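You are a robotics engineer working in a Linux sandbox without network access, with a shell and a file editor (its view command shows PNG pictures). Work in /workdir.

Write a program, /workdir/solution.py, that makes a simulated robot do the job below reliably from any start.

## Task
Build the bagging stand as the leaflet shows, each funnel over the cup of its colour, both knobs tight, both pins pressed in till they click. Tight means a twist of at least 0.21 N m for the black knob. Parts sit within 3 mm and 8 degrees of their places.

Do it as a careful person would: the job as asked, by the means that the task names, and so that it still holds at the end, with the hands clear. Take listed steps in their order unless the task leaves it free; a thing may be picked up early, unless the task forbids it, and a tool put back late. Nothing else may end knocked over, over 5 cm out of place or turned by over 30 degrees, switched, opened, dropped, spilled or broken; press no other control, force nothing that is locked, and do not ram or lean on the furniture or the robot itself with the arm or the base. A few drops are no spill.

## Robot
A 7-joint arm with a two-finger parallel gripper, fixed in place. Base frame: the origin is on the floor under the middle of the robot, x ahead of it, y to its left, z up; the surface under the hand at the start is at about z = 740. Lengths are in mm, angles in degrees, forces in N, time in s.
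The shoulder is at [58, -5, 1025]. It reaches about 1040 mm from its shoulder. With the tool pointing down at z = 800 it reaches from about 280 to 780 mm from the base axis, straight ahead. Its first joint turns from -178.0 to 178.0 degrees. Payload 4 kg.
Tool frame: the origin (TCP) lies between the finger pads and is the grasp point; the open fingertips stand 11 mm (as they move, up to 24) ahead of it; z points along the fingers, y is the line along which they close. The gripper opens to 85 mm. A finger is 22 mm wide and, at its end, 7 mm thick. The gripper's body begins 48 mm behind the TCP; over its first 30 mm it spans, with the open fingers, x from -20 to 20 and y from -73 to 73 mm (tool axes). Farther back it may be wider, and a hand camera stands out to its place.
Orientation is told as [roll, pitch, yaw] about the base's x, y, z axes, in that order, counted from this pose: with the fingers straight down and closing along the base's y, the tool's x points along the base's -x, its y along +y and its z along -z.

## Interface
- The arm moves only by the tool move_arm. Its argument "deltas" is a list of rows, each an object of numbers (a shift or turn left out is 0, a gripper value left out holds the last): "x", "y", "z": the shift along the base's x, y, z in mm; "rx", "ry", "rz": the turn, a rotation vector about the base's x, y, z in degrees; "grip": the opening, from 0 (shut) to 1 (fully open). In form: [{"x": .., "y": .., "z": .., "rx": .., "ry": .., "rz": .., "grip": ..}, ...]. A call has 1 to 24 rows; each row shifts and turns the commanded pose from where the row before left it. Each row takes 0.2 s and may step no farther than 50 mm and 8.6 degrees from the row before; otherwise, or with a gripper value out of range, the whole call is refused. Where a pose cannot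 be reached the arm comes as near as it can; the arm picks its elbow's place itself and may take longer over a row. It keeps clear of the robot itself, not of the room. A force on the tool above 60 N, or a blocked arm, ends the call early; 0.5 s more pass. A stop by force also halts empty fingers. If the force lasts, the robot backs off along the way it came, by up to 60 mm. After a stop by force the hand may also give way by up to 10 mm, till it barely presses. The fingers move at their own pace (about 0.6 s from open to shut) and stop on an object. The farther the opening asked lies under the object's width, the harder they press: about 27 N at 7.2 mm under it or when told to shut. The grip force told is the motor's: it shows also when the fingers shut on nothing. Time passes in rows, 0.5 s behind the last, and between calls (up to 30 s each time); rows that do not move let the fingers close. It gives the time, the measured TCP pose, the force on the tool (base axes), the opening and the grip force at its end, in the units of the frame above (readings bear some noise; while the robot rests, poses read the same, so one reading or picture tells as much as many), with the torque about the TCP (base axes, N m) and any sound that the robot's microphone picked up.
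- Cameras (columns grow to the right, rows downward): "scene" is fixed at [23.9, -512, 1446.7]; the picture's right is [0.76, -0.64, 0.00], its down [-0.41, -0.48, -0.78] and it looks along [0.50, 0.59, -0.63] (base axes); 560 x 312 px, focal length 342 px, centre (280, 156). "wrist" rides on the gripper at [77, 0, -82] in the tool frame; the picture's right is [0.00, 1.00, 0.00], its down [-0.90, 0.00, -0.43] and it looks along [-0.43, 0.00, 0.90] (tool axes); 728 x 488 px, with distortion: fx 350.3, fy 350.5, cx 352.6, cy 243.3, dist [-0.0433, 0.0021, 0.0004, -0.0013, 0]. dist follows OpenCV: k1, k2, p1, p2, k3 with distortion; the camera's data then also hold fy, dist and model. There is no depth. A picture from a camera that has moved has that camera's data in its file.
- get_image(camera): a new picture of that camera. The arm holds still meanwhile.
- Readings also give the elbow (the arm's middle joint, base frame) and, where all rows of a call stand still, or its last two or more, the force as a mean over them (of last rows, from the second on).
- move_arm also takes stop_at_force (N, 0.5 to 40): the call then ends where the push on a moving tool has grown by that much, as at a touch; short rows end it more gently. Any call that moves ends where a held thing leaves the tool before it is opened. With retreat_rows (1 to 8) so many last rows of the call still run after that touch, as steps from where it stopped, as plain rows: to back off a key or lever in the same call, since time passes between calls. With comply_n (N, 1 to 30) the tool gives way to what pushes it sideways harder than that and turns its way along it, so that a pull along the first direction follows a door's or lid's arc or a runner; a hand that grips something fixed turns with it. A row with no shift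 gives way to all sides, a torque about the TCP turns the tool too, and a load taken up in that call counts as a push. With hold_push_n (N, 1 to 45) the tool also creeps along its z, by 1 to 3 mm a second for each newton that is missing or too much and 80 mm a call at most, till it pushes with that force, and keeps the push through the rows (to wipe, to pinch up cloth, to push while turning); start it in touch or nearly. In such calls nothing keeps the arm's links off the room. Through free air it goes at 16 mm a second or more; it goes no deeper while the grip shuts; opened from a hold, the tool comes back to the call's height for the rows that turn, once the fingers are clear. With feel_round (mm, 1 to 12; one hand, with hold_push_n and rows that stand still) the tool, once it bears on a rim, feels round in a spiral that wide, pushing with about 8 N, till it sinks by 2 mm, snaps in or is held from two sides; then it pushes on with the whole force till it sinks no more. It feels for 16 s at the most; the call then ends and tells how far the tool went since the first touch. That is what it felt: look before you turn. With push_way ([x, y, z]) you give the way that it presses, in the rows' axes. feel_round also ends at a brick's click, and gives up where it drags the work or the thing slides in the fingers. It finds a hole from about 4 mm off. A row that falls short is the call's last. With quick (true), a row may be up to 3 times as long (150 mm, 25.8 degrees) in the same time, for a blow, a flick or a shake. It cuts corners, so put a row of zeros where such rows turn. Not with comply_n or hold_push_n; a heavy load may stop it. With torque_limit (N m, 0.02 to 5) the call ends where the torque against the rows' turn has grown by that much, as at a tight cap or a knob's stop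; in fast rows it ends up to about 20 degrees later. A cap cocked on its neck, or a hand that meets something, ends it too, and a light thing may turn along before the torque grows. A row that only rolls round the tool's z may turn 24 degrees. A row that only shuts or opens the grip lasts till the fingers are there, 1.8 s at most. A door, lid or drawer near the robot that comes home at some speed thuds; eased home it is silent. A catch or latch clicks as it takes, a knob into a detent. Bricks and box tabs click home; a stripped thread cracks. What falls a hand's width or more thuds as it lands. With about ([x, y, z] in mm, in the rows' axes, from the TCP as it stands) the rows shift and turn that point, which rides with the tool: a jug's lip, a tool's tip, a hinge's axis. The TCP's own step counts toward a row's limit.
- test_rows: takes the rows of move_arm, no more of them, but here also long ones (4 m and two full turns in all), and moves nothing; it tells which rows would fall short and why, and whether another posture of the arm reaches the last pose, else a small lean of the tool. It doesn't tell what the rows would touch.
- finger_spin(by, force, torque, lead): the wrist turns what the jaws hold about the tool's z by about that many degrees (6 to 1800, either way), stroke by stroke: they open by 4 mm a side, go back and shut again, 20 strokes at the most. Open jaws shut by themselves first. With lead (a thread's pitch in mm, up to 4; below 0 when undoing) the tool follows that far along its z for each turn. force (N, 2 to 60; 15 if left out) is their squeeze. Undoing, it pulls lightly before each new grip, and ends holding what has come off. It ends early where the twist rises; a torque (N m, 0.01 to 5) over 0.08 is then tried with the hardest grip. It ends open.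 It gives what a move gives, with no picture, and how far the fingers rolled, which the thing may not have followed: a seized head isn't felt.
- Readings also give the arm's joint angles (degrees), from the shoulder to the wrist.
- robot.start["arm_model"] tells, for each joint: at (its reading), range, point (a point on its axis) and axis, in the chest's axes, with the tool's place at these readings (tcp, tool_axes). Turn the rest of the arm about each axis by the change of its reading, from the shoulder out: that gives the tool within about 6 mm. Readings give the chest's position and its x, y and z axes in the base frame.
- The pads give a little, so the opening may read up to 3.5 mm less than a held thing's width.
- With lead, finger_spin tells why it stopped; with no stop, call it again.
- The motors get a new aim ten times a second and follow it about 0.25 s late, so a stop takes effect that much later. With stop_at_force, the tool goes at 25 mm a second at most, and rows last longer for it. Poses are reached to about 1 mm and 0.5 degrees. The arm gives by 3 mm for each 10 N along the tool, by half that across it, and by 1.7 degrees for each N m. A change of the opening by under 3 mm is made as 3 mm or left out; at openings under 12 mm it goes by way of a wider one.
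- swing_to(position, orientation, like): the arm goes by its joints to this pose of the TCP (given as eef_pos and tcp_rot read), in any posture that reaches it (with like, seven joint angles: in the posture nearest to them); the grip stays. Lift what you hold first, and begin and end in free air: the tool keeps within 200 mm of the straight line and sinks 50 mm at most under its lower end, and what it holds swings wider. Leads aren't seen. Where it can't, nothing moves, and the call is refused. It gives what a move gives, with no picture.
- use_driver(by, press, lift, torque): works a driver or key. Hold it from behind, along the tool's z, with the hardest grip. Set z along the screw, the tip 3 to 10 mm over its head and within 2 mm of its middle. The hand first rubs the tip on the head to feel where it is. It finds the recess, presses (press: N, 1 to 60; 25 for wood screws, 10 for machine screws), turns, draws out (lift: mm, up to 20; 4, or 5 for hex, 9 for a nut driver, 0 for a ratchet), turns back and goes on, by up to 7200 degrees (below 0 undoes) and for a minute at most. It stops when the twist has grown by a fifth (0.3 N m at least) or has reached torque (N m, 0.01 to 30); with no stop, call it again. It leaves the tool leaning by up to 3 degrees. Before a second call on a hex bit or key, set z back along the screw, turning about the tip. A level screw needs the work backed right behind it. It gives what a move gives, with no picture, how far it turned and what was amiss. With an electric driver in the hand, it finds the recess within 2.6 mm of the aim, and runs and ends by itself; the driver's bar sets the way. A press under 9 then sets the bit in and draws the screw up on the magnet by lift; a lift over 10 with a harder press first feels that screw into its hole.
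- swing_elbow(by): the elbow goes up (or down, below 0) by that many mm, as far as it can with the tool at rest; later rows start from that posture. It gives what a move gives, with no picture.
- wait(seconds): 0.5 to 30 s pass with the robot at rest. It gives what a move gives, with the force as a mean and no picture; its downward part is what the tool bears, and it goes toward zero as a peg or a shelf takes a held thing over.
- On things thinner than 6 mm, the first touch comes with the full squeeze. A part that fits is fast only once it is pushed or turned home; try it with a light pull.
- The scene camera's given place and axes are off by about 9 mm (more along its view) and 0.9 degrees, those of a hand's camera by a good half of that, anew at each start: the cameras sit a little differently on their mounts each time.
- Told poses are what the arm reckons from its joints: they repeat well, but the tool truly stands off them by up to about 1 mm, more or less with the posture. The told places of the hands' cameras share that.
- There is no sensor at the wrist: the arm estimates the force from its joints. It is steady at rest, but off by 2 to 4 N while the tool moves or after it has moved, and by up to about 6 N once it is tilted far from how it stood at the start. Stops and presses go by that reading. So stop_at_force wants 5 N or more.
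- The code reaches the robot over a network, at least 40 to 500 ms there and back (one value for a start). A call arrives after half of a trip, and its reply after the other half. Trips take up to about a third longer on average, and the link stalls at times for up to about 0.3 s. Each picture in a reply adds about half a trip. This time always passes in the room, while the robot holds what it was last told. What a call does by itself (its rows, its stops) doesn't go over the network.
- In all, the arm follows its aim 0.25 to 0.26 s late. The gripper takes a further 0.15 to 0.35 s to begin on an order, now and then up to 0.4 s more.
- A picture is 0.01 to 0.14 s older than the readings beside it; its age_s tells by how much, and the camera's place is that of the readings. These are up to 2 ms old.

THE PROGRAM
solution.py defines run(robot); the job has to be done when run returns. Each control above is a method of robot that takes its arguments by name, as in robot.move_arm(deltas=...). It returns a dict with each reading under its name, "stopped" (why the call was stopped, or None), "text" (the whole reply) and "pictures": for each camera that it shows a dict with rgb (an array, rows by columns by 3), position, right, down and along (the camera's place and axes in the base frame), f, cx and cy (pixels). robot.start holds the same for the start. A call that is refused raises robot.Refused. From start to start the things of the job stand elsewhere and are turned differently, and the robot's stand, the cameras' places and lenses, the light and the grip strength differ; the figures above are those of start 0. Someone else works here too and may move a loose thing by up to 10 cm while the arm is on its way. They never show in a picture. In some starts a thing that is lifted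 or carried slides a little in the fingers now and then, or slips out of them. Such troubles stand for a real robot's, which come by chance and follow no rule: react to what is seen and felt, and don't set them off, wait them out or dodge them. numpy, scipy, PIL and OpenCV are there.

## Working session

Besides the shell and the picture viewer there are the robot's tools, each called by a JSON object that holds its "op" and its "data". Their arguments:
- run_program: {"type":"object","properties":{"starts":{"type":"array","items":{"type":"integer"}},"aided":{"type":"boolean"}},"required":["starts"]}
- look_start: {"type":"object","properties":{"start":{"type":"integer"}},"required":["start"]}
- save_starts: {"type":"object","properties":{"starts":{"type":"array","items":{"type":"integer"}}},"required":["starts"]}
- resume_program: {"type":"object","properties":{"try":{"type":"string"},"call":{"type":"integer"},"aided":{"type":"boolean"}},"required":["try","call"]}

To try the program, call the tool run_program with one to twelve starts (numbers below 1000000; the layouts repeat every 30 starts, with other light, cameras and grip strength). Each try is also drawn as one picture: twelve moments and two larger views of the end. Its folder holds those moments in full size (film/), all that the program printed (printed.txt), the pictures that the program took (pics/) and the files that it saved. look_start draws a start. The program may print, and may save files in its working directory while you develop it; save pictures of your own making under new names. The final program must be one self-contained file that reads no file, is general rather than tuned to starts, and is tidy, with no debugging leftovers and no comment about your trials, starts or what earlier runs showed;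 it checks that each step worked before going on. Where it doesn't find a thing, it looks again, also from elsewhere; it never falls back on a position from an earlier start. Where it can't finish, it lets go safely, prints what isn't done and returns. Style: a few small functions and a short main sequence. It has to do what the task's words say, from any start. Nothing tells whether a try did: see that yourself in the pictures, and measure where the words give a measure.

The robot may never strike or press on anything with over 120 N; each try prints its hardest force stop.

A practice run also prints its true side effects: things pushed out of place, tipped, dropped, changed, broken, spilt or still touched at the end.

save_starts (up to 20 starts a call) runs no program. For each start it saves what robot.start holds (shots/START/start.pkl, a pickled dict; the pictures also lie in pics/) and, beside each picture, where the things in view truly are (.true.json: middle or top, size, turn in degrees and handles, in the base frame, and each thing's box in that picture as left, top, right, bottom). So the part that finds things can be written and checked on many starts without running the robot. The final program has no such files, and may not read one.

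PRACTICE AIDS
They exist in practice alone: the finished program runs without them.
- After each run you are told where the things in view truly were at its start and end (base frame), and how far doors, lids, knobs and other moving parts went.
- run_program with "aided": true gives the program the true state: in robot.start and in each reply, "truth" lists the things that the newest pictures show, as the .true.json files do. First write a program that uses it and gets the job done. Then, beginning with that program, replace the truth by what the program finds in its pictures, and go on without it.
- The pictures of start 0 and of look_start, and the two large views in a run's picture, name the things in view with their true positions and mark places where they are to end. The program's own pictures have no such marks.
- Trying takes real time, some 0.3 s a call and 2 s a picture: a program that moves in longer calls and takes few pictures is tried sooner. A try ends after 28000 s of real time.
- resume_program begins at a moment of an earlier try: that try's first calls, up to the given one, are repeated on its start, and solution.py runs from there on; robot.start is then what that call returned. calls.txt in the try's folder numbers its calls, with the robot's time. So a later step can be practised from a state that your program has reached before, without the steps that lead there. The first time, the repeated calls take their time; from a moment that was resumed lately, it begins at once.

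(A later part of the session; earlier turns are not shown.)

```bash
cd /workdir && cat dev/src/50_arm.py dev/src/90_main.py
```

```text
# ---------------------------------------------------------------- the arm

SHOULDER, UPPER_ARM, FOREARM, WRIST_TO_TCP = np.array([60, 0, 1025.0]), 420.8, 314.4, 309.5
JOINT_AXES, JOINT_LIMITS = [Z, Y, -Z, Y, -Z, Y, -Z], np.array([175, 126, 175, 145, 175, 117, 175])
NEAREST, FARTHEST = 255, 722
MAST = [box("mast", (-105, 145, 700), (-58, 192, 1500)), box("head", (-60, 70, 1490), (10, 280, 1560))]


class Trouble(Exception):
    """A step that did not work out."""


class Refusal(Trouble):
    """A call that the robot did not take."""


def tool_at(joints):
    frame = pose(SHOULDER)
    for axis, angle, length in zip(JOINT_AXES, joints, (0, UPPER_ARM, 0, FOREARM, 0, WRIST_TO_TCP, 0)):
        frame = frame @ pose(rotation=turn(axis * angle)) @ pose(length * Z)
    return frame @ pose(rotation=turn(180 * Z))


def wrist_of(tool):
    return tool[:3, 3] - WRIST_TO_TCP * tool[:3, 2] - SHOULDER


def strain(joints):
    """How uncomfortable postures are: elbow out, wrist twisted, joints near their ends."""
    return (np.square(joints[..., 2::2] / (45, 70, 130)).sum(-1) / 2
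            + np.square(np.maximum(25 + abs(joints) - JOINT_LIMITS, 0)).sum(-1) / 400)


def mast_room(joints, tool):
    """The room between the arm's links and the robot's own mast."""
    bearing, stoop = np.radians(joints[..., 0]), np.radians(joints[..., 1])
    elbow = UPPER_ARM * np.stack([np.sin(stoop) * np.cos(bearing), np.sin(stoop) * np.sin(bearing), np.cos(stoop)], -1)
    corners = np.broadcast_arrays(0 * X, elbow, wrist_of(tool), tool[:3, 3] - SHOULDER)
    points = SHOULDER + np.concatenate(np.linspace(corners[:-1], corners[1:], 7))
    return np.minimum(*[part.distance(points).min(0) for part in MAST]) - 45


def posture(tool):
    """The most comfortable joint angles for a tool pose, and their cost (inf: out of reach)."""
    wrist = wrist_of(tool)
    if not NEAREST - 1 < norm(wrist) < FARTHEST + 1:
        return None, np.inf
    q4 = np.arccos((wrist @ wrist - UPPER_ARM ** 2 - FOREARM ** 2) / (2 * UPPER_ARM * FOREARM))
    q3 = np.radians(np.arange(-70, 71, 7))
    ahead, aside = FOREARM * np.sin(q4) * np.array([np.cos(q3), -np.sin(q3)])
    out = np.sqrt(np.maximum(wrist[:2] @ wrist[:2] - aside ** 2, 1))
    q2 = np.arctan2(out, wrist[2]) - np.arctan2(ahead, UPPER_ARM + FOREARM * np.cos(q4))
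    q1 = np.arctan2(wrist[1], wrist[0]) - np.arctan2(aside, out)
    forearm = Rotation.from_euler("ZYZ", np.c_[q1, q2, -q3]).as_matrix() @ turn(np.degrees(q4) * Y)
    rest = forearm.transpose(0, 2, 1) @ tool[:3, :3] @ turn(180 * Z)
    joints = np.degrees(np.c_[q1, q2, q3, np.full(len(q3), q4), -np.arctan2(rest[:, 1, 2], rest[:, 0, 2]),
                              np.arccos(np.clip(rest[:, 2, 2], -1, 1)), -np.arctan2(rest[:, 2, 1], -rest[:, 2, 0])])
    joints = np.r_[joints, wrap(joints * (1, 1, 1, 1, 1, -1, 1) + (0, 0, 0, 0, 180, 0, 180))]
    room = mast_room(joints, tool) if wrist[0] < 200 else 50
    costs = strain(joints) + max(norm(wrist) - 690, 0) / 30 + np.maximum(45 - room, 0) / 20
    costs[(abs(joints) > JOINT_LIMITS - 3).any(1) | np.tile(out < 50, 2) | (room < 5)] = np.inf
    return joints[costs.argmin()], costs.min()


def within_reach(tool):
    """The pose, shifted towards or away from the robot as far as needed to be reached."""
    wrist = wrist_of(tool)
    out = np.sqrt(max(np.clip(norm(wrist), NEAREST, FARTHEST) ** 2 - wrist[2] ** 2, 0))
    return pose(unit(wrist * (1, 1, 0)) * (out - norm(wrist[:2]))) @ tool


def between(start, goal):
    """Poses along the straight way to the goal; the hand's camera never swings round by the robot's side."""
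    def split(tool):
        lean = turn_onto(-Z, tool[:3, 2])
        bearing, facing = [np.degrees(np.arctan2(way[1], way[0])) for way in (tool[:3, 3], lean.T @ tool[:3, 0])]
        return np.r_[tool[:3, 3], turn_of(lean), bearing + wrap(facing - bearing)]

    a, b = split(start), split(goal)
    b[6] = a[6] + wrap(b[6] - a[6]) if abs(wrap(b[6] - a[6])) < 25 else b[6]
    count = int(max(norm((b - a)[:3]) / 40, (norm((b - a)[3:6]) + abs(b - a)[6]) / 8)) + 1
    return [pose(v[:3], turn(v[3:6]) @ turn((v[6] + 180) * Z) @ TOOL_DOWN) for v in np.linspace(a, b, count + 1)[1:]]


def difference(a, b):
    """How far apart two poses are, in mm and in degrees."""
    return norm(a[:3, 3] - b[:3, 3]), norm(turn_of(a[:3, :3] @ b[:3, :3].T))


class Arm:
    """The robot's controls in terms of tool poses."""

    def __init__(self, robot):
        self.robot, self.correction, self.heard = robot, np.zeros(9), ""
        self.held, self.span = None, 0      # the part in the fingers (in the tool's frame) and its width between them
        self.read(robot.start)
        self.aim = self.tool
        self.mount = inv(self.tool) @ camera_pose(robot.start["pictures"]["wrist"])

    def read(self, reply):
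        self.tool = pose(reply["eef_pos"], Rotation.from_euler("xyz", reply["tcp_rot"], True).as_matrix() @ TOOL_DOWN)
        self.width, self.joints = reply["grip_width"], np.array(reply["joint angles"])
        self.force, self.stopped, self.text = np.array(reply["wrist_force"]), reply.get("stopped"), reply.get("text", "")
        self.heard += str(reply.get("heard") or "")
        self.calls = getattr(self, "calls", -1) + 1; self.reply = reply  # dbg
        log(f"#{self.calls}", self.tool[:3, 3].round(1), self.joints.round(), self.force, self.width, f"t={reply['time_s']:.0f}/{time.time() - T0:.0f}", (self.stopped or "")[:60], reply.get("heard", ""))  # dbg

    def command(self, control, **arguments):
        try:
            self.read(getattr(self.robot, control)(**arguments))
        except self.robot.Refused as refusal:
            log("REFUSED", control, arguments.get("like"))  # dbg
            raise Refusal(f"{control} was refused: {refusal}") from None
        self.aim = self.tool

    def follow(self, poses, width=None, **options):
        """Moves through the poses, a row each. Tells whether nothing stopped it."""
        for first in range(0, len(poses), 24):
            chain = [self.aim, *poses[first:first + 24]]
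            steps = [np.r_[b[:3, 3] - a[:3, 3], turn_of(b[:3, :3] @ a[:3, :3].T)] for a, b in zip(chain, chain[1:])]
            rows = [dict(zip(("x", "y", "z", "rx", "ry", "rz"), step.tolist())) for step in steps]
            grip = {} if width is None else {"grip": float(np.clip(width / 85, 0, 1))}
            self.command("move_arm", deltas=[{**row, **grip} for row in rows], **options)
            if self.stopped or max(difference(self.tool, chain[-1])) > 6:
                return False
            self.aim = chain[-1]
        return True

    def go(self, goal, **options):
        return self.follow(between(self.aim, goal), **options)

    def trim(self, goal):
        """Moves to the goal in free air, and once more if the measured pose falls short of it."""
        self.go(goal)
        shift, angle = difference(self.tool, goal)
        if 1.2 < shift < 10 or 0.5 < angle < 5:
            self.aim = self.tool
            self.go(goal)

    def roll_to(self, goal):
        """Goes to a nearby pose that differs mostly by a roll, in the long rows that rolling allows."""
        way = between(self.aim, goal)
        rolls = [turn_of(b[:3, :3] @ a[:3, :3].T)[2] for a, b in zip([self.aim, *way], way)]
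        steps = np.linspace(-sum(rolls), 0, 2 + int(abs(sum(rolls)) / 24))
        self.go(goal @ pose(rotation=turn(-steps[0] * Z)))
        self.follow([goal @ pose(rotation=turn(-step * Z)) for step in steps[1:]])

    def grip(self, width):
        self.follow([self.aim], width)

    def swing(self, joints):
        """Goes straight by the joints, in legs so short that the tool hardly bows off a straight line."""
        for count in range(1, 9):
            stops = np.linspace(self.joints, joints, 2 * count + 1)
            places = np.array([tool_at(stop)[:3, 3] for stop in stops])
            bows = places[1::2] - (places[:-1:2] + places[2::2]) / 2
            if norm(bows, axis=1).max() < 100 and bows[:, 2].min() > -20:
                break
        for stop in stops[2::2]:
            angles = Rotation.from_matrix(tool_at(stop)[:3, :3] @ TOOL_DOWN).as_euler("xyz", True)
            self.command("swing_to", position=tool_at(stop)[:3, 3].tolist(), orientation=angles.tolist(), like=stop.tolist())
            log("swung", self.joints - stop)  # dbg

    def strained(self, bearable):
        """Whether the joints have drifted into a posture that much less comfortable than needed."""
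        best, _ = posture(self.tool)
        return best is not None and strain(self.joints) > strain(best) + bearable

    def flips_for(self, goal):
        """Whether the wrist has to bend over to its other side for the goal, which rows do badly."""
        best, _ = posture(goal)
        return best is not None and best[5] * self.joints[5] < 0 and abs(best[5] - self.joints[5]) > 50

    def look(self):
        reply = self.robot.get_image(camera="wrist")
        self.heard += str(reply.get("heard") or "")
        self.calls += 1; self.truth = reply.get("truth"); log(f"#{self.calls} look"); SHOTS[self.calls] = self.tool, self.width  # dbg
        return View(reply["pictures"]["wrist"], self.tool, self.width, self.mount, self.correction)

    def looking(self, eye, target, top):
        """The tool pose that puts the camera at the eye, facing the target, with the picture's top that way."""
        along = unit(target - eye)
        right = unit(np.cross(along, top))
        return within_reach(pose(eye, np.c_[right, np.cross(along, right), along]) @ inv(self.mount))


# ---------------------------------------------------------------- keeping clear

@lru_cache(maxsize=None)
def hand_skin(width):
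    """Points on the hand, each with the berth it needs: little at the fingertips, more farther back."""
    points = np.vstack([part.skin(5 if part.place[2] > -20 else 9 if part.place[2] > -110 else 15)
                        for part in hand(width)])
    return np.c_[points, np.interp(fingertip(width) - points[:, 2], (0, 15, 110, 250), (0.7, 1.5, 4, 12))]


def room_for(tool, skin, obstacles, enough=30):
    """The least room to spare between the skin's points, carried by the tool, and the obstacles."""
    points, room = apply(tool, skin[:, :3]), enough
    low, high = points.min(0) - enough, points.max(0) + enough
    for thing in obstacles:
        least, most = thing.bounds
        if (least < high).all() and (most > low).all():
            near = ((points > least - room - 12) & (points < most + room + 12)).all(1)
            room = np.min(thing.distance(points[near]) - skin[near, 3], initial=room)
            if room < 0:
                break
    return room


def clear_way(start, goal, skin, obstacles):
    """The lowest way up, across and down that keeps a good berth; a long way also clears things not known of."""
    rooms = [min(room_for(end, skin, obstacles), 3) - 1 for end in (start, goal)]
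    stray = [box("stray", (-2000, -2000, 0), (2000, 2000, TABLE_Z + 70))] if difference(start, goal)[0] > 60 else []
    for height in min(start[2, 3], goal[2, 3]) + np.arange(0, 320 + abs(start - goal)[2, 3], 25):
        over_start, over_goal = [pose(max(height - end[2, 3], 0) * Z) @ end for end in (start, goal)]
        legs = [between(over_start, over_goal), between(start, over_start), between(over_goal, goal)]
        across, up, down = [[within_reach(tool) for tool in leg] for leg in legs]
        checks = (across[::-1], obstacles + stray, 14), (up, obstacles, rooms[0]), (down, obstacles, rooms[1])
        if all(room_for(tool, skin, things) >= least for leg, things, least in checks for tool in leg):
            way = [start, *up, *across, *down]
            return [tool for a, b in zip(way, way[1:]) if max(difference(a, b)) > 1e-3
                    for tool in (between(a, b) if difference(a, b)[0] > 48 else [b])]
    raise Trouble("no clear way")


def straighten(arm, goal, skin, obstacles):
    """Swings, clear of everything, into the comfortable posture for a pose over the goal."""
    def aloft(tool):
        poses = [within_reach(pose(rise * Z) @ tool) for rise in range(0, 260, 20)]
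        poses = [lifted for lifted in poses if np.isfinite(posture(lifted)[1])] or poses[:1]
        return max(poses, key=lambda lifted: room_for(lifted, skin, obstacles, 70) + min(lifted[2, 3], TABLE_Z + 180))

    def room_at(joints):
        return min(room_for(tool_at(joints), skin, obstacles, 50), 20 + mast_room(joints, tool_at(joints)))

    arm.follow(clear_way(arm.aim, aloft(arm.tool), skin, obstacles))
    start, end = arm.joints, posture(aloft(goal))[0]
    if end is None:
        return
    least = min(room_at(start), room_at(end)) - 5
    for lift, away in sorted(itertools.product(range(0, 60, 8), (0, 25, 50)), key=sum):
        detour = np.linspace(start, end, 9)[[1, 7]] - (away, lift, 0, 0, 0, 0, 0)
        stops = [start, *detour, end] if lift or away else [start, end]
        sweep = np.vstack([np.linspace(a, b, 2 + int(abs(b - a).max() / 5)) for a, b in zip(stops, stops[1:])])
        if all(room_at(joints) >= least for joints in sweep):
            log("straighten", start.round(), end.round(), lift, away, least)  # dbg
            with suppress(Refusal):
                for stop in stops[1:]:
                    arm.swing(stop)
            return


def travel(arm, goal, obstacles, width=None, bearable=1.3):
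    """Takes the hand, and what it holds, to the goal without touching anything, and into a fair posture."""
    skin = hand_skin(round(max(arm.width, width or 0)))
    if arm.held:
        skin = np.r_[skin, np.pad(arm.held.skin(8), ((0, 0), (0, 1)))]
    for attempt in range(3):
        if attempt or arm.flips_for(goal):
            straighten(arm, goal, skin, obstacles)
        arrived = arm.follow(clear_way(arm.aim, goal, skin, obstacles), width)
        if arm.stopped:
            raise Trouble(f"stopped on the way: {arm.stopped}")
        if arrived and (attempt or not arm.strained(bearable)):
            return
    raise Trouble("could not reach a pose")


def run(robot):
    arm, steps = Arm(robot), leaflet_steps(COLOURS)
    try:
        bench, colours = explore(arm)
        steps = leaflet_steps(colours)
        while steps:
            save_state(arm, bench, colours, 17 - len(steps))  # dbg
            install(arm, bench, *steps[0])
            steps.pop(0)
        print("The stand is built.")
    except Trouble as trouble:
        print(f"Stopped: {trouble}. Not fitted: {', '.join(part.name for part, _ in steps)}.")
    arm.go(within_reach(raised(80)(arm.tool)))
# dbg-begin
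def true_error(arm, part):
    words = [w for w in part.name.split() if w not in ("left", "right", "far", "near")]
    same = [t for t in getattr(arm, "truth", None) or [] if all(w in t["name"] for w in words)]
    if not same: return ""
    t = min(same, key=lambda t: norm(t["centre"] - part.place))
    return f"| truth {(t['centre'] - part.place).round(1)} tilt {t['tilt']}"


def save_state(arm, bench, colours, done):
    pickle.dump(dict(board=bench.board, base=bench.base, leaflet=bench.leaflet, mount=arm.mount, correction=arm.correction, colours=colours, done=done,
                     parts={k: (p.pose, p.score, p.checked) for k, p in bench.parts.items()}), open(f"state{done}.pkl", "wb"))
    log(f"=== state{done} at call {arm.calls} time", arm.reply["time_s"], "real", round(time.time() - T0))


def load_state(robot, path):
    d = pickle.load(open(path, "rb"))
    if "wrist" not in robot.start.get("pictures", {}): robot.start["pictures"] = robot.get_image(camera="wrist")["pictures"]
    arm = Arm(robot); arm.mount, arm.correction = d["mount"], d["correction"]
    parts = {p.name: p for p in KIT + STORED}
    return arm, Bench(d["board"], d.get("base", d["board"]), d["leaflet"], {k: replace(parts[k], pose=p, score=s, checked=c) for k, (p, s, c) in d["parts"].items()}), d["colours"], d["done"]


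T0 = time.time()
OPTIONS = eval(open("/workdir/options.txt").read())


plain_travel, DROPPED = travel, set()
def travel(arm, goal, obstacles, width=None, bearable=1.3):
    rng = np.random.default_rng(int(abs(goal[0, 3]) * 1e4))
    odds = OPTIONS.get("drops", 0)
    if arm.held and isinstance(odds, dict): odds = odds.get(arm.held.name.split()[-1], odds.get("rest", 0))
    if arm.held and arm.held.name not in DROPPED and not arm.flips_for(goal) and rng.random() < odds:
        DROPPED.add(arm.held.name)
        way = clear_way(arm.aim, goal, np.r_[hand_skin(round(arm.width)), np.pad(arm.held.skin(8), ((0, 0), (0, 1)))], obstacles)
        arm.follow(way[:rng.integers(1, len(way) + 1)])
        log("DROP", arm.held.name, arm.held.moved(arm.tool).place)
        arm.grip(arm.span + 12); arm.go(raised(70)(arm.tool)); arm.grip(0)
        raise Trouble("dropped on purpose")
    return plain_travel(arm, goal, obstacles, width, bearable)


plain_run = run
def run(robot):
    try:
        if set(OPTIONS) <= {"fast", "drops"}: plain_run(robot); raise SystemExit
        if OPTIONS.get("resume"):
            arm, bench, colours, done = load_state(robot, "/workdir/runs/" + OPTIONS["resume"]); arm.calls = OPTIONS.get("call", 0)
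        else:
            arm = Arm(robot); (bench, colours), done = explore(arm), 0
        i = done - 1
        for i, (part, seat) in list(enumerate(leaflet_steps(colours)))[done:OPTIONS.get("stop")]:
            save_state(arm, bench, colours, i)
            if i not in OPTIONS.get("skip", ()): install(arm, bench, part, seat)
        save_state(arm, bench, colours, i + 1)
        if OPTIONS.get("then"): exec(open(OPTIONS["then"]).read(), {**globals(), **locals()})
    except SystemExit: pass
    except Exception: print(traceback.format_exc()[-600:])
    pickle.dump(SHOTS, open("shots.pkl", "wb"))
    open("log.txt", "w").write("\n".join(LOG) + "\n")
# dbg-end
```

```bash
cd /workdir && cat dev/src/60_plan.py dev/src/30_fit.py
```

```text
# ---------------------------------------------------------------- planning grasps

@dataclass(frozen=True, eq=False)
class Kind:
    """How a kind of part is handled. It is held across its own y axis, spun about its z as the hold says."""
    entry: float            # how far above its seat it begins to engage
    holds: tuple            # (x, z, spin): where the pads take it, best first
    depths: tuple           # how far the fingertips reach past that point, best first
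    lean: float             # the most that the hand may lean when it sets the part in
    reversible: bool = False
    sides: tuple = (0,)     # how far off the pads' middle that point may lie
    rights: tuple = ()      # tilts from which it falls flat by itself
    cant: float = 0         # how far it is rolled towards the robot on the way in, to keep the hand off the bridge


OFF_MIDDLE = (0, 4, -4, 7, -7)
KINDS = {CUP: Kind(12, ((0, 14, 0), (0, 4, 0)), (12, 6), 25),
         TUBE: Kind(ROD_TOP - BASE_TOP, ((0, 22, 0), (0, 8, 0), (0, -8, 0)), (14, 7, 3, 0), 25, True),
         BRIDGE: Kind(ROD_TOP - BASE_TOP - 70, ((0, 0, 0),), (9, 2.5), 15, True),
         WASHER: Kind(ROD_TOP - BRIDGE_TOP, ((0, 0, 0),), (2.8, 1, -1), 15, True, OFF_MIDDLE, (22, 45)),
         KNOB: Kind(8, ((0, 3, 0),), (7, 4, 1), 0, False, OFF_MIDDLE),
         FUNNEL: Kind(20, ((0, 23, 0), (0, -25, 0)), (12, 6), 25),
         PIN: Kind(12, ((0, 16, 0), (0, 2, 0), (0, -14, 0)), (10, 7, 5, 2, 1), 55, False, (0, 9, -9)),
         PAD: Kind(40, tuple((x, 0, spin) for x in (-36, 36) for spin in (0, 180)), (3, 1), 35, cant=5.5),
         KEEPER: Kind(29, ((0, 0, 0), (0, 0, 90)), (4.5, 2.5, 0.5), 25, True, OFF_MIDDLE, (20, 38))}
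RELEASE = 7     # how much the fingers open to let go
SPOUT = 26      # the width of a funnel's narrow end
LEANS = sorted({side * lean for lean in (0, 12, 24, 35, 45, 55, 66, 78, 90, 125, 135, 145) for side in (-1, 1)})


@dataclass(frozen=True, eq=False)
class Grasp:
    tool: np.ndarray        # in the part's frame
    width: float
    lean: float = 0
    cost: float = 0
    firm: bool = True       # whether the part can be pushed into a hole with it


@dataclass
class Plan:
    grasp: Grasp
    opening: float          # of the fingers on the way to the part
    pick: np.ndarray        # the tool's pose on the part
    place: np.ndarray       # the tool's pose with the part at its goal
    cost: float

    @property
    def goal(self):
        return self.place @ inv(self.grasp.tool)


@lru_cache(maxsize=None)
def symmetries(shape):
    """The turns that leave a part as it is."""
    spins = range(0, 360, 15) if isinstance(shape, Lathe) else (0,) if shape is PAD else (0, 180)
    flips = (0, 180) if KINDS[shape].reversible else (0,)
    return np.array([pose(rotation=turn(flip * X) @ turn(spin * Z)) for flip in flips for spin in spins])


@lru_cache(maxsize=None)
def grasps(shape):
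    """All ways to hold a kind of part, cheapest first."""
    kind, found = KINDS[shape], []
    for (i, (x, z, spin)), (j, depth), lean, side in itertools.product(enumerate(kind.holds), enumerate(kind.depths),
                                                                       LEANS, kind.sides):
        width = SPOUT if shape is FUNNEL and z < 0 else round(2 * abs(turn(spin * Z)[:, 1]) @ shape.half)
        tool = pose((x, 0, z), turn(spin * Z) @ turn(lean * Y) @ TOOL_DOWN) @ pose((side, 0, depth - fingertip(width)))
        if room_for(tool, hand_skin(width + 4), [Thing("part", shape, np.eye(4))], 3) >= 0:
            shaft = apply(inv(tool), np.outer(np.arange(-25, 24), Z))
            firm = shape is not PIN or (abs(shaft) < (11, 1, fingertip(width))).all(1).sum() > 11
            found.append(Grasp(tool, width, lean, 0.3 * i + 0.6 * j + abs(lean) / 20 + abs(side) / 7 + 2 * (not firm), firm))
    return sorted(found, key=lambda grasp: grasp.cost)


def hidden_share(part, tool, obstacles):
    """How much of a part the obstacles hide from the hand camera, or nearly so."""
    points, eyes = part.corners[::1 + len(part.corners) // 16], apply(tool, CAMERA_AT + np.outer((-14, 0, 14), Y))
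    near = [thing for thing in obstacles if thing.bounds[1][2] > part.place[2] and thing.distance(part.place) < 100]
    return np.mean([np.any([np.zeros(len(points), bool)] + [thing.hides(points, eye) for thing in near], 0) for eye in eyes])


def plausible(tools, width, obstacles):
    """Which of the tool poses point down enough and keep the hand's corners out of the large obstacles."""
    corners = np.vstack([part.corners for part in hand(width) if isinstance(part.shape, Block)])
    kept = np.flatnonzero(tools[:, 2, 2] < -0.53)
    for thing in [thing for thing in obstacles if thing.shape.half.max() > 130]:
        points = corners @ tools[kept, :3, :3].transpose(0, 2, 1) + tools[kept, None, :3, 3]
        kept = kept[thing.distance(points).min(1) > 0.5]
    return kept


def best_tool(part, poses, grasp, opening, ways, obstacles):
    """Of these poses of a grasped part, the hand's most comfortable one with room for the fingers and the ways out."""
    best, tools = (np.inf, None), poses @ grasp.tool
    shut, opened = hand_skin(grasp.width), hand_skin(round(opening))
    body, fingers = opened[opened[:, 2] < -15], opened[opened[:, 2] >= -15]
    rated = [(posture(tools[k])[1] + (angle_between(tools[k, :3, 2], -Z) / 50) ** 2, k)
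             for k in plausible(tools, grasp.width, obstacles)]
    for cost, k in sorted(rated):
        if cost + 0.1 >= best[0]:
            break
        tool, thing = tools[k], replace(part, pose=poses[k])
        checks = [(tool, shut, obstacles)] + [(way(tool), opened, [*obstacles, thing]) for way in ways]
        if all(room_for(*check, 3) >= 0 and np.isfinite(posture(check[0])[1]) for check in checks):
            tall = [other for other in obstacles if other.bounds[1][2] > apply(tool, fingers[:, :3])[:, 2].min()]
            cost += (12 - min(room_for(way(tool), body, obstacles, 12) for way in ways)) / 6
            cost += (5 - room_for(tool, fingers, tall, 5)) / 3 + 3 * hidden_share(thing, ways[-1](tool), obstacles)
            best = min(best, (cost, tool), key=lambda option: option[0])
    return best


def raised(height):
    return lambda tool: pose(height * Z) @ tool


def drawn_back(distance):
    return lambda tool: tool @ pose(-distance * Z)


def placing(part, goals, obstacles, entry=0, most_lean=180):
    """Gives a function that tells, for a grasp, the cost and the tool's pose to set the part at the best of the goals."""
    ways_out = [raised(h) for h in (entry + 25, *np.linspace(0, entry + 10, 2 + int(entry / 15)))]
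    poses = (np.reshape(goals, (-1, 1, 4, 4)) @ symmetries(part.shape)).reshape(-1, 4, 4)

    @lru_cache(maxsize=None)
    def place(grasp):
        allowed = poses[(abs(grasp.lean) <= most_lean) & (grasp.firm | (poses[:, 2, 2] < 0.5))]
        return best_tool(part, allowed, grasp, grasp.width + RELEASE, ways_out, obstacles)

    return place


def plan_move(part, place, obstacles, failed=()):
    """The best way to take a part and to place it, or None. Grasps that have failed before count as dearer."""
    best, ways_in = None, [raised(20)] + [drawn_back(d) for d in (0, 15, 45)]
    for grasp, gap in itertools.product(grasps(part.shape), (16, 8)):
        cost = grasp.cost + (16 - gap) / 8 + 1.5 * failed.count(grasp)
        if best and cost + 0.3 >= best.cost or place(grasp)[1] is None:
            continue
        cost += place(grasp)[0]
        if best is None or cost < best.cost:
            extra, pick = best_tool(part, part.pose @ symmetries(part.shape), grasp, grasp.width + gap, ways_in, obstacles)
            if pick is not None and (best is None or cost + extra < best.cost):
                best = Plan(grasp, grasp.width + gap, pick, place(grasp)[1], cost + extra)
    return best


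def roomy_spots(bench, obstacles):
    """The few spots on the base or the board with most room round them, each with what it lies on and what stands up."""
    found = []
    for support in (BASE, BOARD):
        top = support.bounds[1][2]
        spots = np.array([(x, y, top) for x in range(-340, 341, 10) for y in range(-130, 131, 10)])
        spots = spots[(abs(support.local(spots)) < support.shape.half + (-35, -35, 1)).all(1)]
        higher = [thing for thing in obstacles if thing.bounds[1][2] > bench.board[2, 3] + top + 2]
        above = apply(bench.board, spots + np.array([12, 60, 110])[:, None, None] * Z)
        rooms = np.min([thing.distance(above).min(0) for thing in higher]
                       + [norm(above[0] - spot, axis=1) - 15 for spot in bench.uneven], 0)
        comforts = np.minimum(rooms, 90) - abs(norm(above[0, :, :2], axis=1) - 540) / 8
        found += [(comfort, spot, support, higher) for comfort, spot, room in zip(comforts, spots, rooms) if room > 30]
    chosen = []
    for _, *option in sorted(found, key=lambda option: -option[0]):
        chosen += [option] if len(chosen) < 4 and all(norm(option[0] - other[0]) > 60 for other in chosen) else []
    return chosen


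def free_spots(part, tilts, bench, obstacles):
    """Poses, a little above the ground, in which the part can be left with one of these tilts."""
    holders = [bench.board @ stored.pose for stored in STORED if stored.name == part.name and tilts[0] == 0]
    if holders:
        return holders
    axes = [Y] if isinstance(part.shape, Lathe) else [X, Y]
    ways = [turn(yaw * Z) @ turn(tilt * axis) for tilt in tilts for axis in axes
            for yaw in range(0, 360, 45 if tilt or len(axes) > 1 else 360)]
    skin, found = np.pad(part.shape.skin(8), ((0, 0), (0, 1))), []
    for (spot, support, higher), way in itertools.product(roomy_spots(bench, obstacles), ways):
        there = pose(spot + (3 - (part.shape.hull @ way.T)[:, 2].min()) * Z, way)
        foot = apply(there, part.shape.hull * 1.15) * (1, 1, 0) + (spot[2] - 4) * Z
        if np.mean(support.distance(foot) < 0) > 0.97 and room_for(bench.board @ there, skin, higher) > 12:
            found.append(bench.board @ there)
    return found


def ledges(bench):
    """Poses in which a pin lies with its point well out over an edge, where the fingers can get round it."""
    edges = ([(bench.base, (side * 142, y, BASE_TOP), side * X) for side in (-1, 1) for y in (-5, 25)]
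             + [(bench.base, (x, -27, BASE_TOP), -Y) for x in (30, 100)]
             + [(bench.board, (-300 + side * 22, y, 31), side * X) for side in (-1, 1) for y in (-15, 75)]
             + [(bench.board, (310, 130 + side * 10, 24.5), side * Y) for side in (-1, 1)])
    return [frame @ pose(edge - 7 * out + 6 * Z, turn_onto(Z, out)) for frame, edge, out in edges]


def canted(seat, shape):
    """The pose in which a part is brought onto its seat."""
    cant = KINDS[shape].cant
    return seat @ pose(shape.half[1] * np.sin(np.radians(cant)) * Z, turn(cant * X))


def plan_staging(part, to_seat, bench, obstacles, failed):
    """A plan that stands the part up on a free spot or, failing that, lays it down where it is easiest to go on from."""
    def onward_cost(goal):
        there = replace(part, pose=raised(-3)(goal))
        plan = plan_move(there, to_seat if part.shape is PIN else uprights[-1], obstacles)
        return plan.cost if plan else 99

    if not plan_move(part, lambda grasp: (0, grasp.tool), obstacles):
        return None
    tilts = 0, *KINDS[part.shape].rights
    uprights = [placing(part, free_spots(part, [tilt], bench, obstacles), obstacles) for tilt in tilts]
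    plan = None
    for upright in uprights:
        plan = plan or plan_move(part, upright, obstacles, failed)
    if plan:
        return plan
    skin = np.pad(part.shape.skin(8), ((0, 0), (0, 1)))
    edges = [goal for goal in ledges(bench) if part.shape is PIN and room_for(goal, skin, obstacles) > 2]
    ranked = sorted(free_spots(part, [90], bench, obstacles) + edges, key=onward_cost)
    for goals in (ranked[:2], ranked[2:6], ranked[6:]):
        plan = plan or plan_move(part, placing(part, goals, obstacles), obstacles, failed)
    return plan


def plan_part(part, seat, bench, failed=()):
    """A plan that sets the part on its seat or, failing that, leaves it where it is easier to take. Tells which."""
    kind = KINDS[part.shape]
    to_seat = placing(part, [canted(seat, part.shape)], bench.obstacles(part), kind.entry, kind.lean)
    for grazable in (0, 1.2):
        obstacles = [replace(thing, grazable=grazable) for thing in bench.obstacles(part)]
        direct = plan_move(part, to_seat, obstacles, failed)
        plan = direct or plan_staging(part, to_seat, bench, obstacles, failed)
        if plan:
            return plan, plan is direct
    bench.doubt(part)
    raise Trouble(f"found no way to take the {part.name}")


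# ---------------------------------------------------------------- fitting shapes to pictures

class View:
    """A picture of the hand camera, with the pose of the hand that took it."""

    def __init__(self, picture, tool, width, mount, correction):
        self.picture, self.rgb, self.tool, self.mount = picture, picture["rgb"], tool, mount
        self.smooth = cv2.GaussianBlur(self.rgb.astype(np.float32), (0, 0), 0.6)
        self.lens = picture.get("dist", np.zeros(5))
        self.hand = [part.moved(self.tool) for part in hand(round(width)) if part.place[2] > -65]
        self.correct(correction)

    def correct(self, correction):
        """Takes in how the camera differs from its data: shift, turn, focal length (per cent) and centre."""
        picture = self.picture
        self.camera = self.tool @ self.mount @ nudge(correction[:6])
        self.focal = np.array([picture["f"], picture.get("fy", picture["f"])]) * (1 + correction[6] / 100)
        self.centre = np.array([picture["cx"], picture["cy"]]) + correction[7:]

    @property
    def eye(self):
        return self.camera[:3, 3]

    def project(self, points):
        """The pixels of points of the base frame; those out of the lens's field go far off."""
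        seen = (points - self.eye) @ self.camera[:3, :3]
        depth = np.maximum(seen[..., 2], 1)
        x, y = np.clip(seen[..., 0] / depth, -1.7, 1.7), np.clip(seen[..., 1] / depth, -1.7, 1.7)
        k1, k2, p1, p2 = self.lens[:4]
        r2 = x * x + y * y
        gain = 1 + k1 * r2 + k2 * r2 * r2 + 2 * (p1 * y + p2 * x)
        return np.stack([x * gain + p2 * r2, y * gain + p1 * r2], -1) * self.focal + self.centre

    def frames(self, pixels, margin=3):
        return ((pixels > margin) & (pixels < np.array(self.rgb.shape[1::-1]) - 1 - margin)).all(-1)


def camera_pose(picture):
    axes = np.c_[picture["right"], picture["down"], picture["along"]]
    return pose(picture["position"], Rotation.from_matrix(axes).as_matrix())


def sample(image, pixels):
    return cv2.remap(image, pixels.astype(np.float32), None, cv2.INTER_LINEAR)


def visible_edges(view, things, others):
    """The edge points of the things that nothing hides, with their tangents."""
    edges = np.vstack([apply_to_edges(thing.pose, thing.shape.edges(thing.local(view.eye))) for thing in things])
    edges = edges[view.frames(view.project(edges[:, :3]))]
    if len(edges):
        sights = unit(edges[:, :3] - view.eye)
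        for thing in [*things, *others, *view.hand]:
            way, size = thing.place - view.eye, norm(thing.shape.half)
            if len(edges) and (sights @ way).max() ** 2 > way @ way - size ** 2:
                shown = ~thing.hides(edges[:, :3], view.eye)
                edges, sights = edges[shown], sights[shown]
    return edges


def match_edges(view, edges, reach):
    """For each edge point: the way across the edge, the pixels to the picture's edge, and its clarity."""
    pixels = view.project(edges[:, :3])
    along = unit(view.project(edges[:, :3] + 0.05 * edges[:, 3:]) - pixels)
    across = along[:, ::-1] * [-1, 1]
    steps = np.arange(-reach - 1, reach + 1.1, 0.5)
    lines = pixels[:, None] + steps[:, None] * across[:, None]
    colours = sum(sample(view.smooth, lines + side * along[:, None]) for side in (-1, 0, 1)) / 3
    slope = norm(colours[:, 2:] - colours[:, :-2], axis=2)
    before, peak, after = slope[:, :-2], slope[:, 1:-1], slope[:, 2:]
    contrast = peak / (colours[:, 2:-2].mean(2) + 40)
    merit = ((peak >= before) & (peak > after)) * np.sqrt(contrast) * np.exp(-(steps[2:-2] / reach) ** 2)
    best = np.arange(len(edges)), merit.argmax(1)
    offset = steps[2:-2][best[1]] + 0.25 * (before - after)[best] / np.minimum((before + after - 2 * peak)[best], -1e-6)
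    clarity = np.clip((contrast[best] - 0.02) / 0.05, 0, 1) * (merit[best] > 0)
    return across, np.clip(offset, -reach - 1, reach + 1), clarity


def twist_rows(points, gradients, frame):
    """How much small shifts and turns of a frame move its points along the gradients."""
    points, gradients = (points - frame[:3, 3]) @ frame[:3, :3], gradients @ frame[:3, :3]
    return np.c_[gradients, np.radians(np.cross(points, gradients))]


def edge_equations(view, edges, reach, frame):
    """Rows for a move of the frame (six) and a correction of the camera (nine), then the offset to meet and its weight."""
    across, offset, clarity = match_edges(view, edges, reach)
    seen = (edges[:, :3] - view.eye) @ view.camera[:3, :3]
    sideways = across * view.focal / seen[:, 2:]
    outward = (sideways * seen[:, :2]).sum(1)
    gradients = np.c_[sideways, -outward / seen[:, 2]] @ view.camera[:3, :3].T
    return np.c_[twist_rows(edges[:, :3], gradients, frame), -twist_rows(edges[:, :3], gradients, view.camera),
                 outward / 100, across, offset, clarity]


def robust_step(rows, offsets, clarity, reach, spread, strayed):
    """Least squares that heeds no outliers, with a pull back to where the fit began."""
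    pull, step = 0.5 / np.square(spread), np.zeros(len(spread))
    for _ in range(4):
        weighted = rows.T * clarity / (1 + ((offsets - rows @ step) / (0.3 * reach)) ** 2)
        step = np.linalg.solve(weighted @ rows + np.diag(pull), weighted @ offsets - pull * strayed)
    return step


def fit(views, things, frame, spread, reaches, others=()):
    """Moves the frame that carries the things till their edges meet the pictures'. Gives it and a score (0 to 1)."""
    strayed, score = np.zeros(6), 0.0
    for reach in reaches:
        placed = [thing.moved(frame) for thing in things]
        seen = [(view, visible_edges(view, placed, others)) for view in views]
        rows = [edge_equations(view, edges, reach, frame) for view, edges in seen if len(edges)]
        if sum(map(len, rows)) < 8:
            return frame, 0.0
        rows = np.vstack(rows)
        step = robust_step(rows[:, :6], rows[:, -2], rows[:, -1], reach, spread, strayed)
        frame, strayed = frame @ nudge(step), strayed + step
        score = np.mean(rows[:, -1] * np.exp(-0.5 * (rows[:, -2] - rows[:, :6] @ step) ** 2 / 0.7 ** 2))
    return frame, score


def refit(thing, views, others, spread=(5, 5, 5, 15, 15, 15), reaches=(5, 4, 3, 2, 2)):
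    found, score = fit(views, [replace(thing, pose=np.eye(4))], thing.pose, spread, reaches, others)
    return replace(thing, pose=found, score=score)


def refit_along(thing, axes, views, others, spread, reaches):
    """Refits a thing with the given freedom along and about these axes."""
    frame = pose(thing.place, axes)
    found, score = fit(views, [thing.moved(inv(frame))], frame, spread, reaches, others)
    return replace(thing.moved(found @ inv(frame)), score=score)


def shift_by_fingers(views):
    """The camera's shift that lays the open fingers' edges on the mean of the views, where all else is blurred."""
    view, mean = views[0], np.mean([view.smooth.mean(2) for view in views], 0)
    strength = cv2.GaussianBlur(np.sqrt(np.hypot(*np.gradient(np.log(mean + 20)))), (0, 0), 1)
    steps = np.arange(-15, 15.1, 0.5)
    shifts = np.stack(np.meshgrid(steps, steps, 2 * steps[::2]), -1).reshape(len(steps), -1, 3)
    points = apply(view.tool, FINGER_EDGES[::3, :3])
    scores = [sample(strength, view.project(points - (row @ view.camera[:3, :3].T)[:, None])).sum(1) for row in shifts]
    return shifts.reshape(-1, 3)[np.argmax(scores)]


def calibrate(views, board):
    """Fits the board's pose and the camera's correction together, on the board's edges and the fingers'."""
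    spread = [30, 30, 1.5, 0.001, 0.001, 5] + [5, 5, 5, 0.5, 0.5, 0.5, 1, 3, 3]
    strayed = np.r_[np.zeros(6), shift_by_fingers(views), np.zeros(6)]
    for reach in (14, 10, 8, 6, 4, 3, 2, 2, 2):
        rows, placed = [], [thing.moved(board) for thing in STAND + FITTINGS]
        for view in views:
            view.correct(strayed[6:])
            edges, fingers = visible_edges(view, placed, []), apply_to_edges(view.tool, FINGER_EDGES)
            rows += [edge_equations(view, edges, reach, board)] if len(edges) else []
            rows += [edge_equations(view, fingers, 3, board) * (np.arange(17) >= 6)]
        rows = np.vstack(rows)
        step = robust_step(rows[:, :-2], rows[:, -2], rows[:, -1], reach, spread, strayed)
        board, strayed = board @ nudge(step[:6]), strayed + step
    sc = rows[:, -1] * np.exp(-rows[:, -2] ** 2); log("cal scores", sc[rows[:, 0] != 0].mean(), sc[rows[:, 0] == 0].mean())  # dbg
    return board, strayed[6:]
```

```bash
cd /workdir && cat dev/lib.py dev/t40.py dev/ed.py dev/story.sh dev/brief.sh; ls runs | tail -20; ls runs/043_start314 | head -30
```

```text
import glob as _g
for _f in sorted(_g.glob('/workdir/dev/src/*.py')): exec(compile(open(_f).read(),_f,'exec'))
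np.set_printoptions(precision=2,suppress=True,linewidth=200)
DATA=['009_start%d'%s for s in (61,62,63,64,66,68,70,74,76,77,78,84)]
def load(run):
    d=pickle.load(open(f'/workdir/runs/{run}/data.pkl','rb')); V=[]
    for s in d['shots']:
        if s['cam']!='wrist': continue
        p=dict(s['pic']); p['rgb']=cv2.imdecode(p['rgb'],1)
        v=View(p,s['T'],s['width'],d['mount'],np.zeros(9)); v.tag=s['tag']; v.truth=s['truth']; v.width=s['width']; V.append(v)
    return d,V
def overlay(v,things,others=(),sc=2,around=None,size=110,col=(255,0,255)):
    im=cv2.resize(v.rgb[...,::-1],None,fx=sc,fy=sc,interpolation=cv2.INTER_CUBIC)
    if things:
      for u in (v.project(visible_edges(v,things,others)[:,:3])+.5)*sc-.5:
        cv2.circle(im,tuple(np.round(u*16).astype(int)),14,col,-1,cv2.LINE_AA,4)
    if around is not None:
        c=(v.project(np.array(around))*sc); return cv2.getRectSubPix(im,(int(size*sc),int(size*sc)),tuple(map(float,c)))
    return im
def grid(ims,cols,f='/tmp/a.png'):
    h=max(i.shape[0] for i in ims); w=max(i.shape[1] for i in ims)
    ims=[np.pad(i,((0,h-i.shape[0]),(0,w-i.shape[1]),(0,0))) for i in ims]
    while len(ims)%cols: ims.append(np.zeros_like(ims[0]))
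    cv2.imwrite(f,np.vstack([np.hstack(ims[i:i+cols]) for i in range(0,len(ims),cols)]))
def truth_of(V):
    out=[]
    for v in V:
        for t in v.truth or []:
            if not any(t['name']==o['name'] and norm(np.subtract(t['centre'],o['centre']))<4 for o in out): out.append(t)
    return out
def ortho(v,B,z,x0,x1,y0,y1,sc):
    Xg,Yg=np.meshgrid(np.arange(x0,x1,1/sc),np.arange(y1,y0,-1/sc))
    return cv2.remap(v.rgb,v.project(apply(B,np.stack([Xg,Yg,Xg*0+z],-1))).astype(np.float32),None,cv2.INTER_CUBIC)[...,::-1].copy()
def calibrated(run,tags=('survey','cal','over')):
    d,V=load(run)
    B,C=calibrate([v for v in V if v.tag in tags],pose((6,-5,0))@pickle.load(open('/tmp/cal0.pkl','rb'))[DATA.index(run)][0])
    for v in V: v.correct(C)
    return d,V,B,C
def quick(i):
    d,V=load(DATA[i]); B,C=pickle.load(open('/workdir/dev/cal.pkl','rb'))[i]
    for v in V: v.correct(C)
    return d,V,B,C
import json
def state(run,n):
    d=pickle.load(open(f'/workdir/runs/{run}/state{n}.pkl','rb')); parts={p.name:p for p in KIT+STORED}
    return d,Bench(d['board'],d.get('base',d['board']),d['leaflet'],{k:replace(parts[k],pose=p,score=s,checked=c) for k,(p,s,c) in d['parts'].items()})
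def pics(run):
    """call number -> picture file"""
    looks=[int(l.split()[0][1:]) for l in open(f'/workdir/runs/{run}/log.txt') if l.rstrip().endswith(' look')]
    files=sorted(_g.glob(f"/workdir/runs/{run}/pics/*_wrist.png"),key=lambda f:int(os.path.basename(f).split("_")[0]))
    return dict(zip(looks[::-1],files[::-1]))
def view_of(run,call,d,width=85):
    f=pics(run)[call]; p=json.load(open(f[:-4]+'.json')); p['rgb']=cv2.imread(f)[...,::-1].copy()
    return View(p,*pickle.load(open(f'/workdir/runs/{run}/shots.pkl','rb'))[call],d['mount'],d['correction'])
def looks(run,after):
    L=open(f'runs/{run}/log.txt').read().split('\n'); i0=[i for i,l in enumerate(L) if after in l][0]
    return [int(l.split()[0][1:]) for l in L[i0:] if l.endswith(' look')]
exec(open('/workdir/dev/lib.py').read())
import sys
def redo(run,st,pat,name,skip=0,n=3,kind='search',verbose=False):
    global VERBOSE
    d,b=state(run,st); t,seat=[x for x in leaflet_steps(COLOURS) if x[0].name==name][0]; b.parts.pop(name,None)
    t=replace(t,hints=([] if t.pose is None else [b.board@t.pose])+[b.base@seat])
    V=[view_of(run,c,d) for c in looks(run,pat)[skip:skip+n]]
    if n<=5:
        rays=[(v.eye,v.camera[:3,2]) for v in V[:3]]; Am=sum(np.eye(3)-np.outer(a,a) for e,a in rays); spot=np.linalg.solve(Am,sum((np.eye(3)-np.outer(a,a))@e for e,a in rays))
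        mid=apply(inv(b.board),spot)[:2]; m=175 if kind=='search' else 60; space=space_for(b,V,mid-m,mid+m)
    else: space=space_for(b,V)
    VERBOSE=verbose; LOG.clear(); t0=time.time(); f=find_part(space,t,b.known())
    if verbose: builtins.print('\n'.join(LOG))
    builtins.print(run,name,kind,n,f and (round(float(f.score),2),apply(inv(b.board),f.place).round(),round(tilt_of(f))),round(time.time()-t0),'s',flush=True); return f,V,b
if __name__=='__main__' and len(sys.argv)==1 and 't40' in sys.argv[0]:
    redo('042_start307',2,'DROP red cup','red cup'); redo('042_start307',2,'DROP red cup','red cup',3,kind='inspect')
    redo('042_start302',10,'DROP blue funnel','blue funnel'); redo('042_start302',10,'DROP blue funnel','blue funnel',3,11)
    redo('042_start305',14,'DROP near pin','near pin',verbose=True); redo('042_start305',14,'DROP near pin','near pin',3,11,verbose=True)
    redo('042_start300',13,'DROP far pin','far pin'); redo('042_start300',13,'DROP far pin','far pin',3,kind='inspect')
def sub(p,a,b,n=1):
    s=open(p).read(); assert s.count(a)>=1,(p,a); open(p,'w').write(s.replace(a,b) if n==0 else s.replace(a,b,n))
def cut(p,a,b,new):
    s=open(p).read(); i=s.index(a); j=s.index(b,i) if b else len(s); open(p,'w').write(s[:i]+new+s[j:])
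G,MO,FI,F,A,P,B,W,M=['/workdir/dev/src/%s.py'%n for n in ('10_geometry','20_models','30_fit','40_find','50_arm','60_plan','70_bench','80_work','90_main')]
#!/bin/bash
# story.sh RUN [from-pattern] [lines] : drops, searches, troubles
sed -n "/${2:-^=== state0}/,\$p" /workdir/runs/$1/log.txt | grep -E "^(DROP|search|inspected|close look|plan|TROUBLE|seated|Trace)" | sed -E 's/\[\[.*\]\]//; s/ +/ /g; s/([0-9]\.[0-9])[0-9]+ /\1 /g; s/([0-9]{2})\.[0-9]*/\1/g; s/leans//; s/\[ /[/g; s/stopped on the way.*left the tool.*/slip/' | cut -c1-105 | head -${3:-40}
#!/bin/bash
# troubles and weak fits of a run number
for r in /workdir/runs/$1_*; do echo "== $(basename $r) $(grep -c '^straighten' $r/log.txt) swings $(grep -c REFUSED $r/log.txt) refused, $(tail -1 $r/log.txt | grep -o 't=[0-9/]*')"; grep -E "^TROUBLE|^search|^held 0\.[0-3]|^confirm.* 0\.[0-3][0-9] \[|^seated.* 0\.[0-4][0-9] \[|^inspected 0\.[0-3]|^inspected *$" $r/log.txt | sed -E 's/ +/ /g; s/([0-9]\.[0-9])[0-9]\]/\1]/g; s/stopped on the way.*left the tool.*/slip/' | cut -c1-110 | uniq -c | sed -E 's/^ +1 //' | head -${2:-14}; done
039_start211
039_start64
039_start68
039_start84
040_start1000
040_start1001
040_start1002
040_start1003
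041_start223
041_start64
041_start68
041_start84
042_start300
042_start302
042_start305
042_start307
043_start303
043_start306
043_start308
043_start314
calls.txt
film
film.png
log.txt
pics
printed.txt
shots.pkl
solution.py
state0.pkl
state1.pkl
state2.pkl
state3.pkl
state4.pkl
state5.pkl
state6.pkl
state7.pkl
state8.pkl
state9.pkl
```

```bash
cd /workdir && dev/story.sh 043_start314 "^=== state8" 40; echo; dev/story.sh 043_start303 "^=== state8" 30; ls runs/043_start314/film; grep -n "DROP" runs/043_start314/log.txt; grep -n "left the tool" runs/043_start303/log.txt | cut -c1-200
```

```text
plan left knob True 0.3 46  0.0 0.01
inspected 0.7 [369 185 13] 89 | truth [-0.2 -0. -0. ] tilt 90
plan right knob False 6.4 46  13 15
DROP right knob [733 228 877]
TROUBLE dropped on purpose 
search right knob 3 0.0 [506 160 9.58]
search right knob 11 0.1 [-10 -232 20]
search right knob 11 0.2 [-152 -212 17]
inspected 0.2 [-116 -235 12] 82 | truth [230 240 114] tilt 0
TROUBLE the right knob is not where it seemed to be 
search right knob 3 0.1 [504 159 12]
search right knob 11 0.1 [-10 -232 20]
search right knob 11 0.2 [-299 121 22]
inspected 0.1 [-300 120 19] 9.2 | truth [108 -141 107] tilt 0
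TROUBLE the right knob is not where it seemed to be 
search right knob 3
search right knob 11 0.1 [1.4 -232 13]
search right knob 11 0.0 [-2.6 -232 21 ]
TROUBLE the right knob was not found 
search right knob 3 0.1 [502 160 15]
search right knob 11 0.1 [1.2 -232 13]
search right knob 11 0.0 [-385 199 9.44]
TROUBLE the right knob was not found 
search right knob 3 0.0 [505 160 11]
search right knob 11 0.1 [0.6 -233 13]
search right knob 11 0.0 [-300 30 20]
TROUBLE the right knob was not found 
search right knob 3
search right knob 11 0.2 [-10 -232 18]
search right knob 11 0.2 [-148 -214 13]
TROUBLE the right knob was not found 
search right knob 3
search right knob 11 0.1 [1.4 -233 12]
search right knob 11 0.1 [-43 -219 15]
TROUBLE the right knob was not found 
search right knob 3
search right knob 11 0.1 [-6.4 -231 18]
search right knob 11 0.0 [-302 31 25]
TROUBLE the right knob was not found 
search right knob 3

plan left knob True 0.4 46  0.0 0.01
DROP left knob [388 467 894]
TROUBLE dropped on purpose 
search left knob 3 0.7 [-261 87 19]
inspected 0.6 [-261 86 19] 178 | truth [0.1 0.9 0.2] tilt 180
TROUBLE found no way to take the left knob 
search left knob 3 0.7 [-261 87 18]
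inspected 0.6 [-261 87 18] 178 | truth [-0.3 1.1 0.5] tilt 180
plan left knob False 17 38  35 55
inspected 0.7 [12 7.7 40] 90 | truth [0.4 0.4 0.9] tilt 90
plan left knob False 5.3 46  15 15
inspected 0.7 [10 8.7 40] 89 | truth [0.9 0.4 0.5] tilt 90
plan left knob False 4.2 46  54 35
plan left knob True 0.9 46  0.0 0.01
plan right knob False 0.7 46  12 12
TROUBLE slip
search right knob 3 0.0 [124 107 104]
search right knob 11 0.1 [-301 -59 19]
search right knob 11 0.2 [-86 -223 16]
inspected 0.2 [-70 -255 13] 56 | truth [210 287 114] tilt 0
TROUBLE the right knob is not where it seemed to be 
search right knob 3 0.0 [123 109 102]
search right knob 11 0.2 [-301 -59 20 ]
search right knob 11 0.1 [-177 -218 16]
inspected 0.1 [-300 -59 18] 6.9 | truth [235 -13 108] tilt 0
TROUBLE the right knob is not where it seemed to be 
search right knob 3 0.0 [124 100 115]
search right knob 11 0.1 [-303 119 26]
search right knob 11 0.1 [-298 119 24]
TROUBLE the right knob was not found 
00_0s.png
01_39s.png
02_91s.png
03_130s.png
04_201s.png
05_302s.png
06_491s.png
07_680s.png
08_884s.png
09_1038s.png
10_1212s.png
11_1382s.png
307:DROP right washer [607.83 318.53 853.02]
408:DROP right knob [733.39 228.38 877.89]
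631:#396 [518.8 258.9 917.9] [26. 29. -5. 95.  4. 44. -5.] [0.3 2.6 1.8] 0.00 t=720/944 stopped in row 10: the held thing left the tool; the command thud
632:PRINT stopped on the way: stopped in row 10: the held thing left the tool; the commanded pose is now the measured one; trying again
633:TROUBLE stopped on the way: stopped in row 10: the held thing left the tool; the commanded pose is now the measured one 
```

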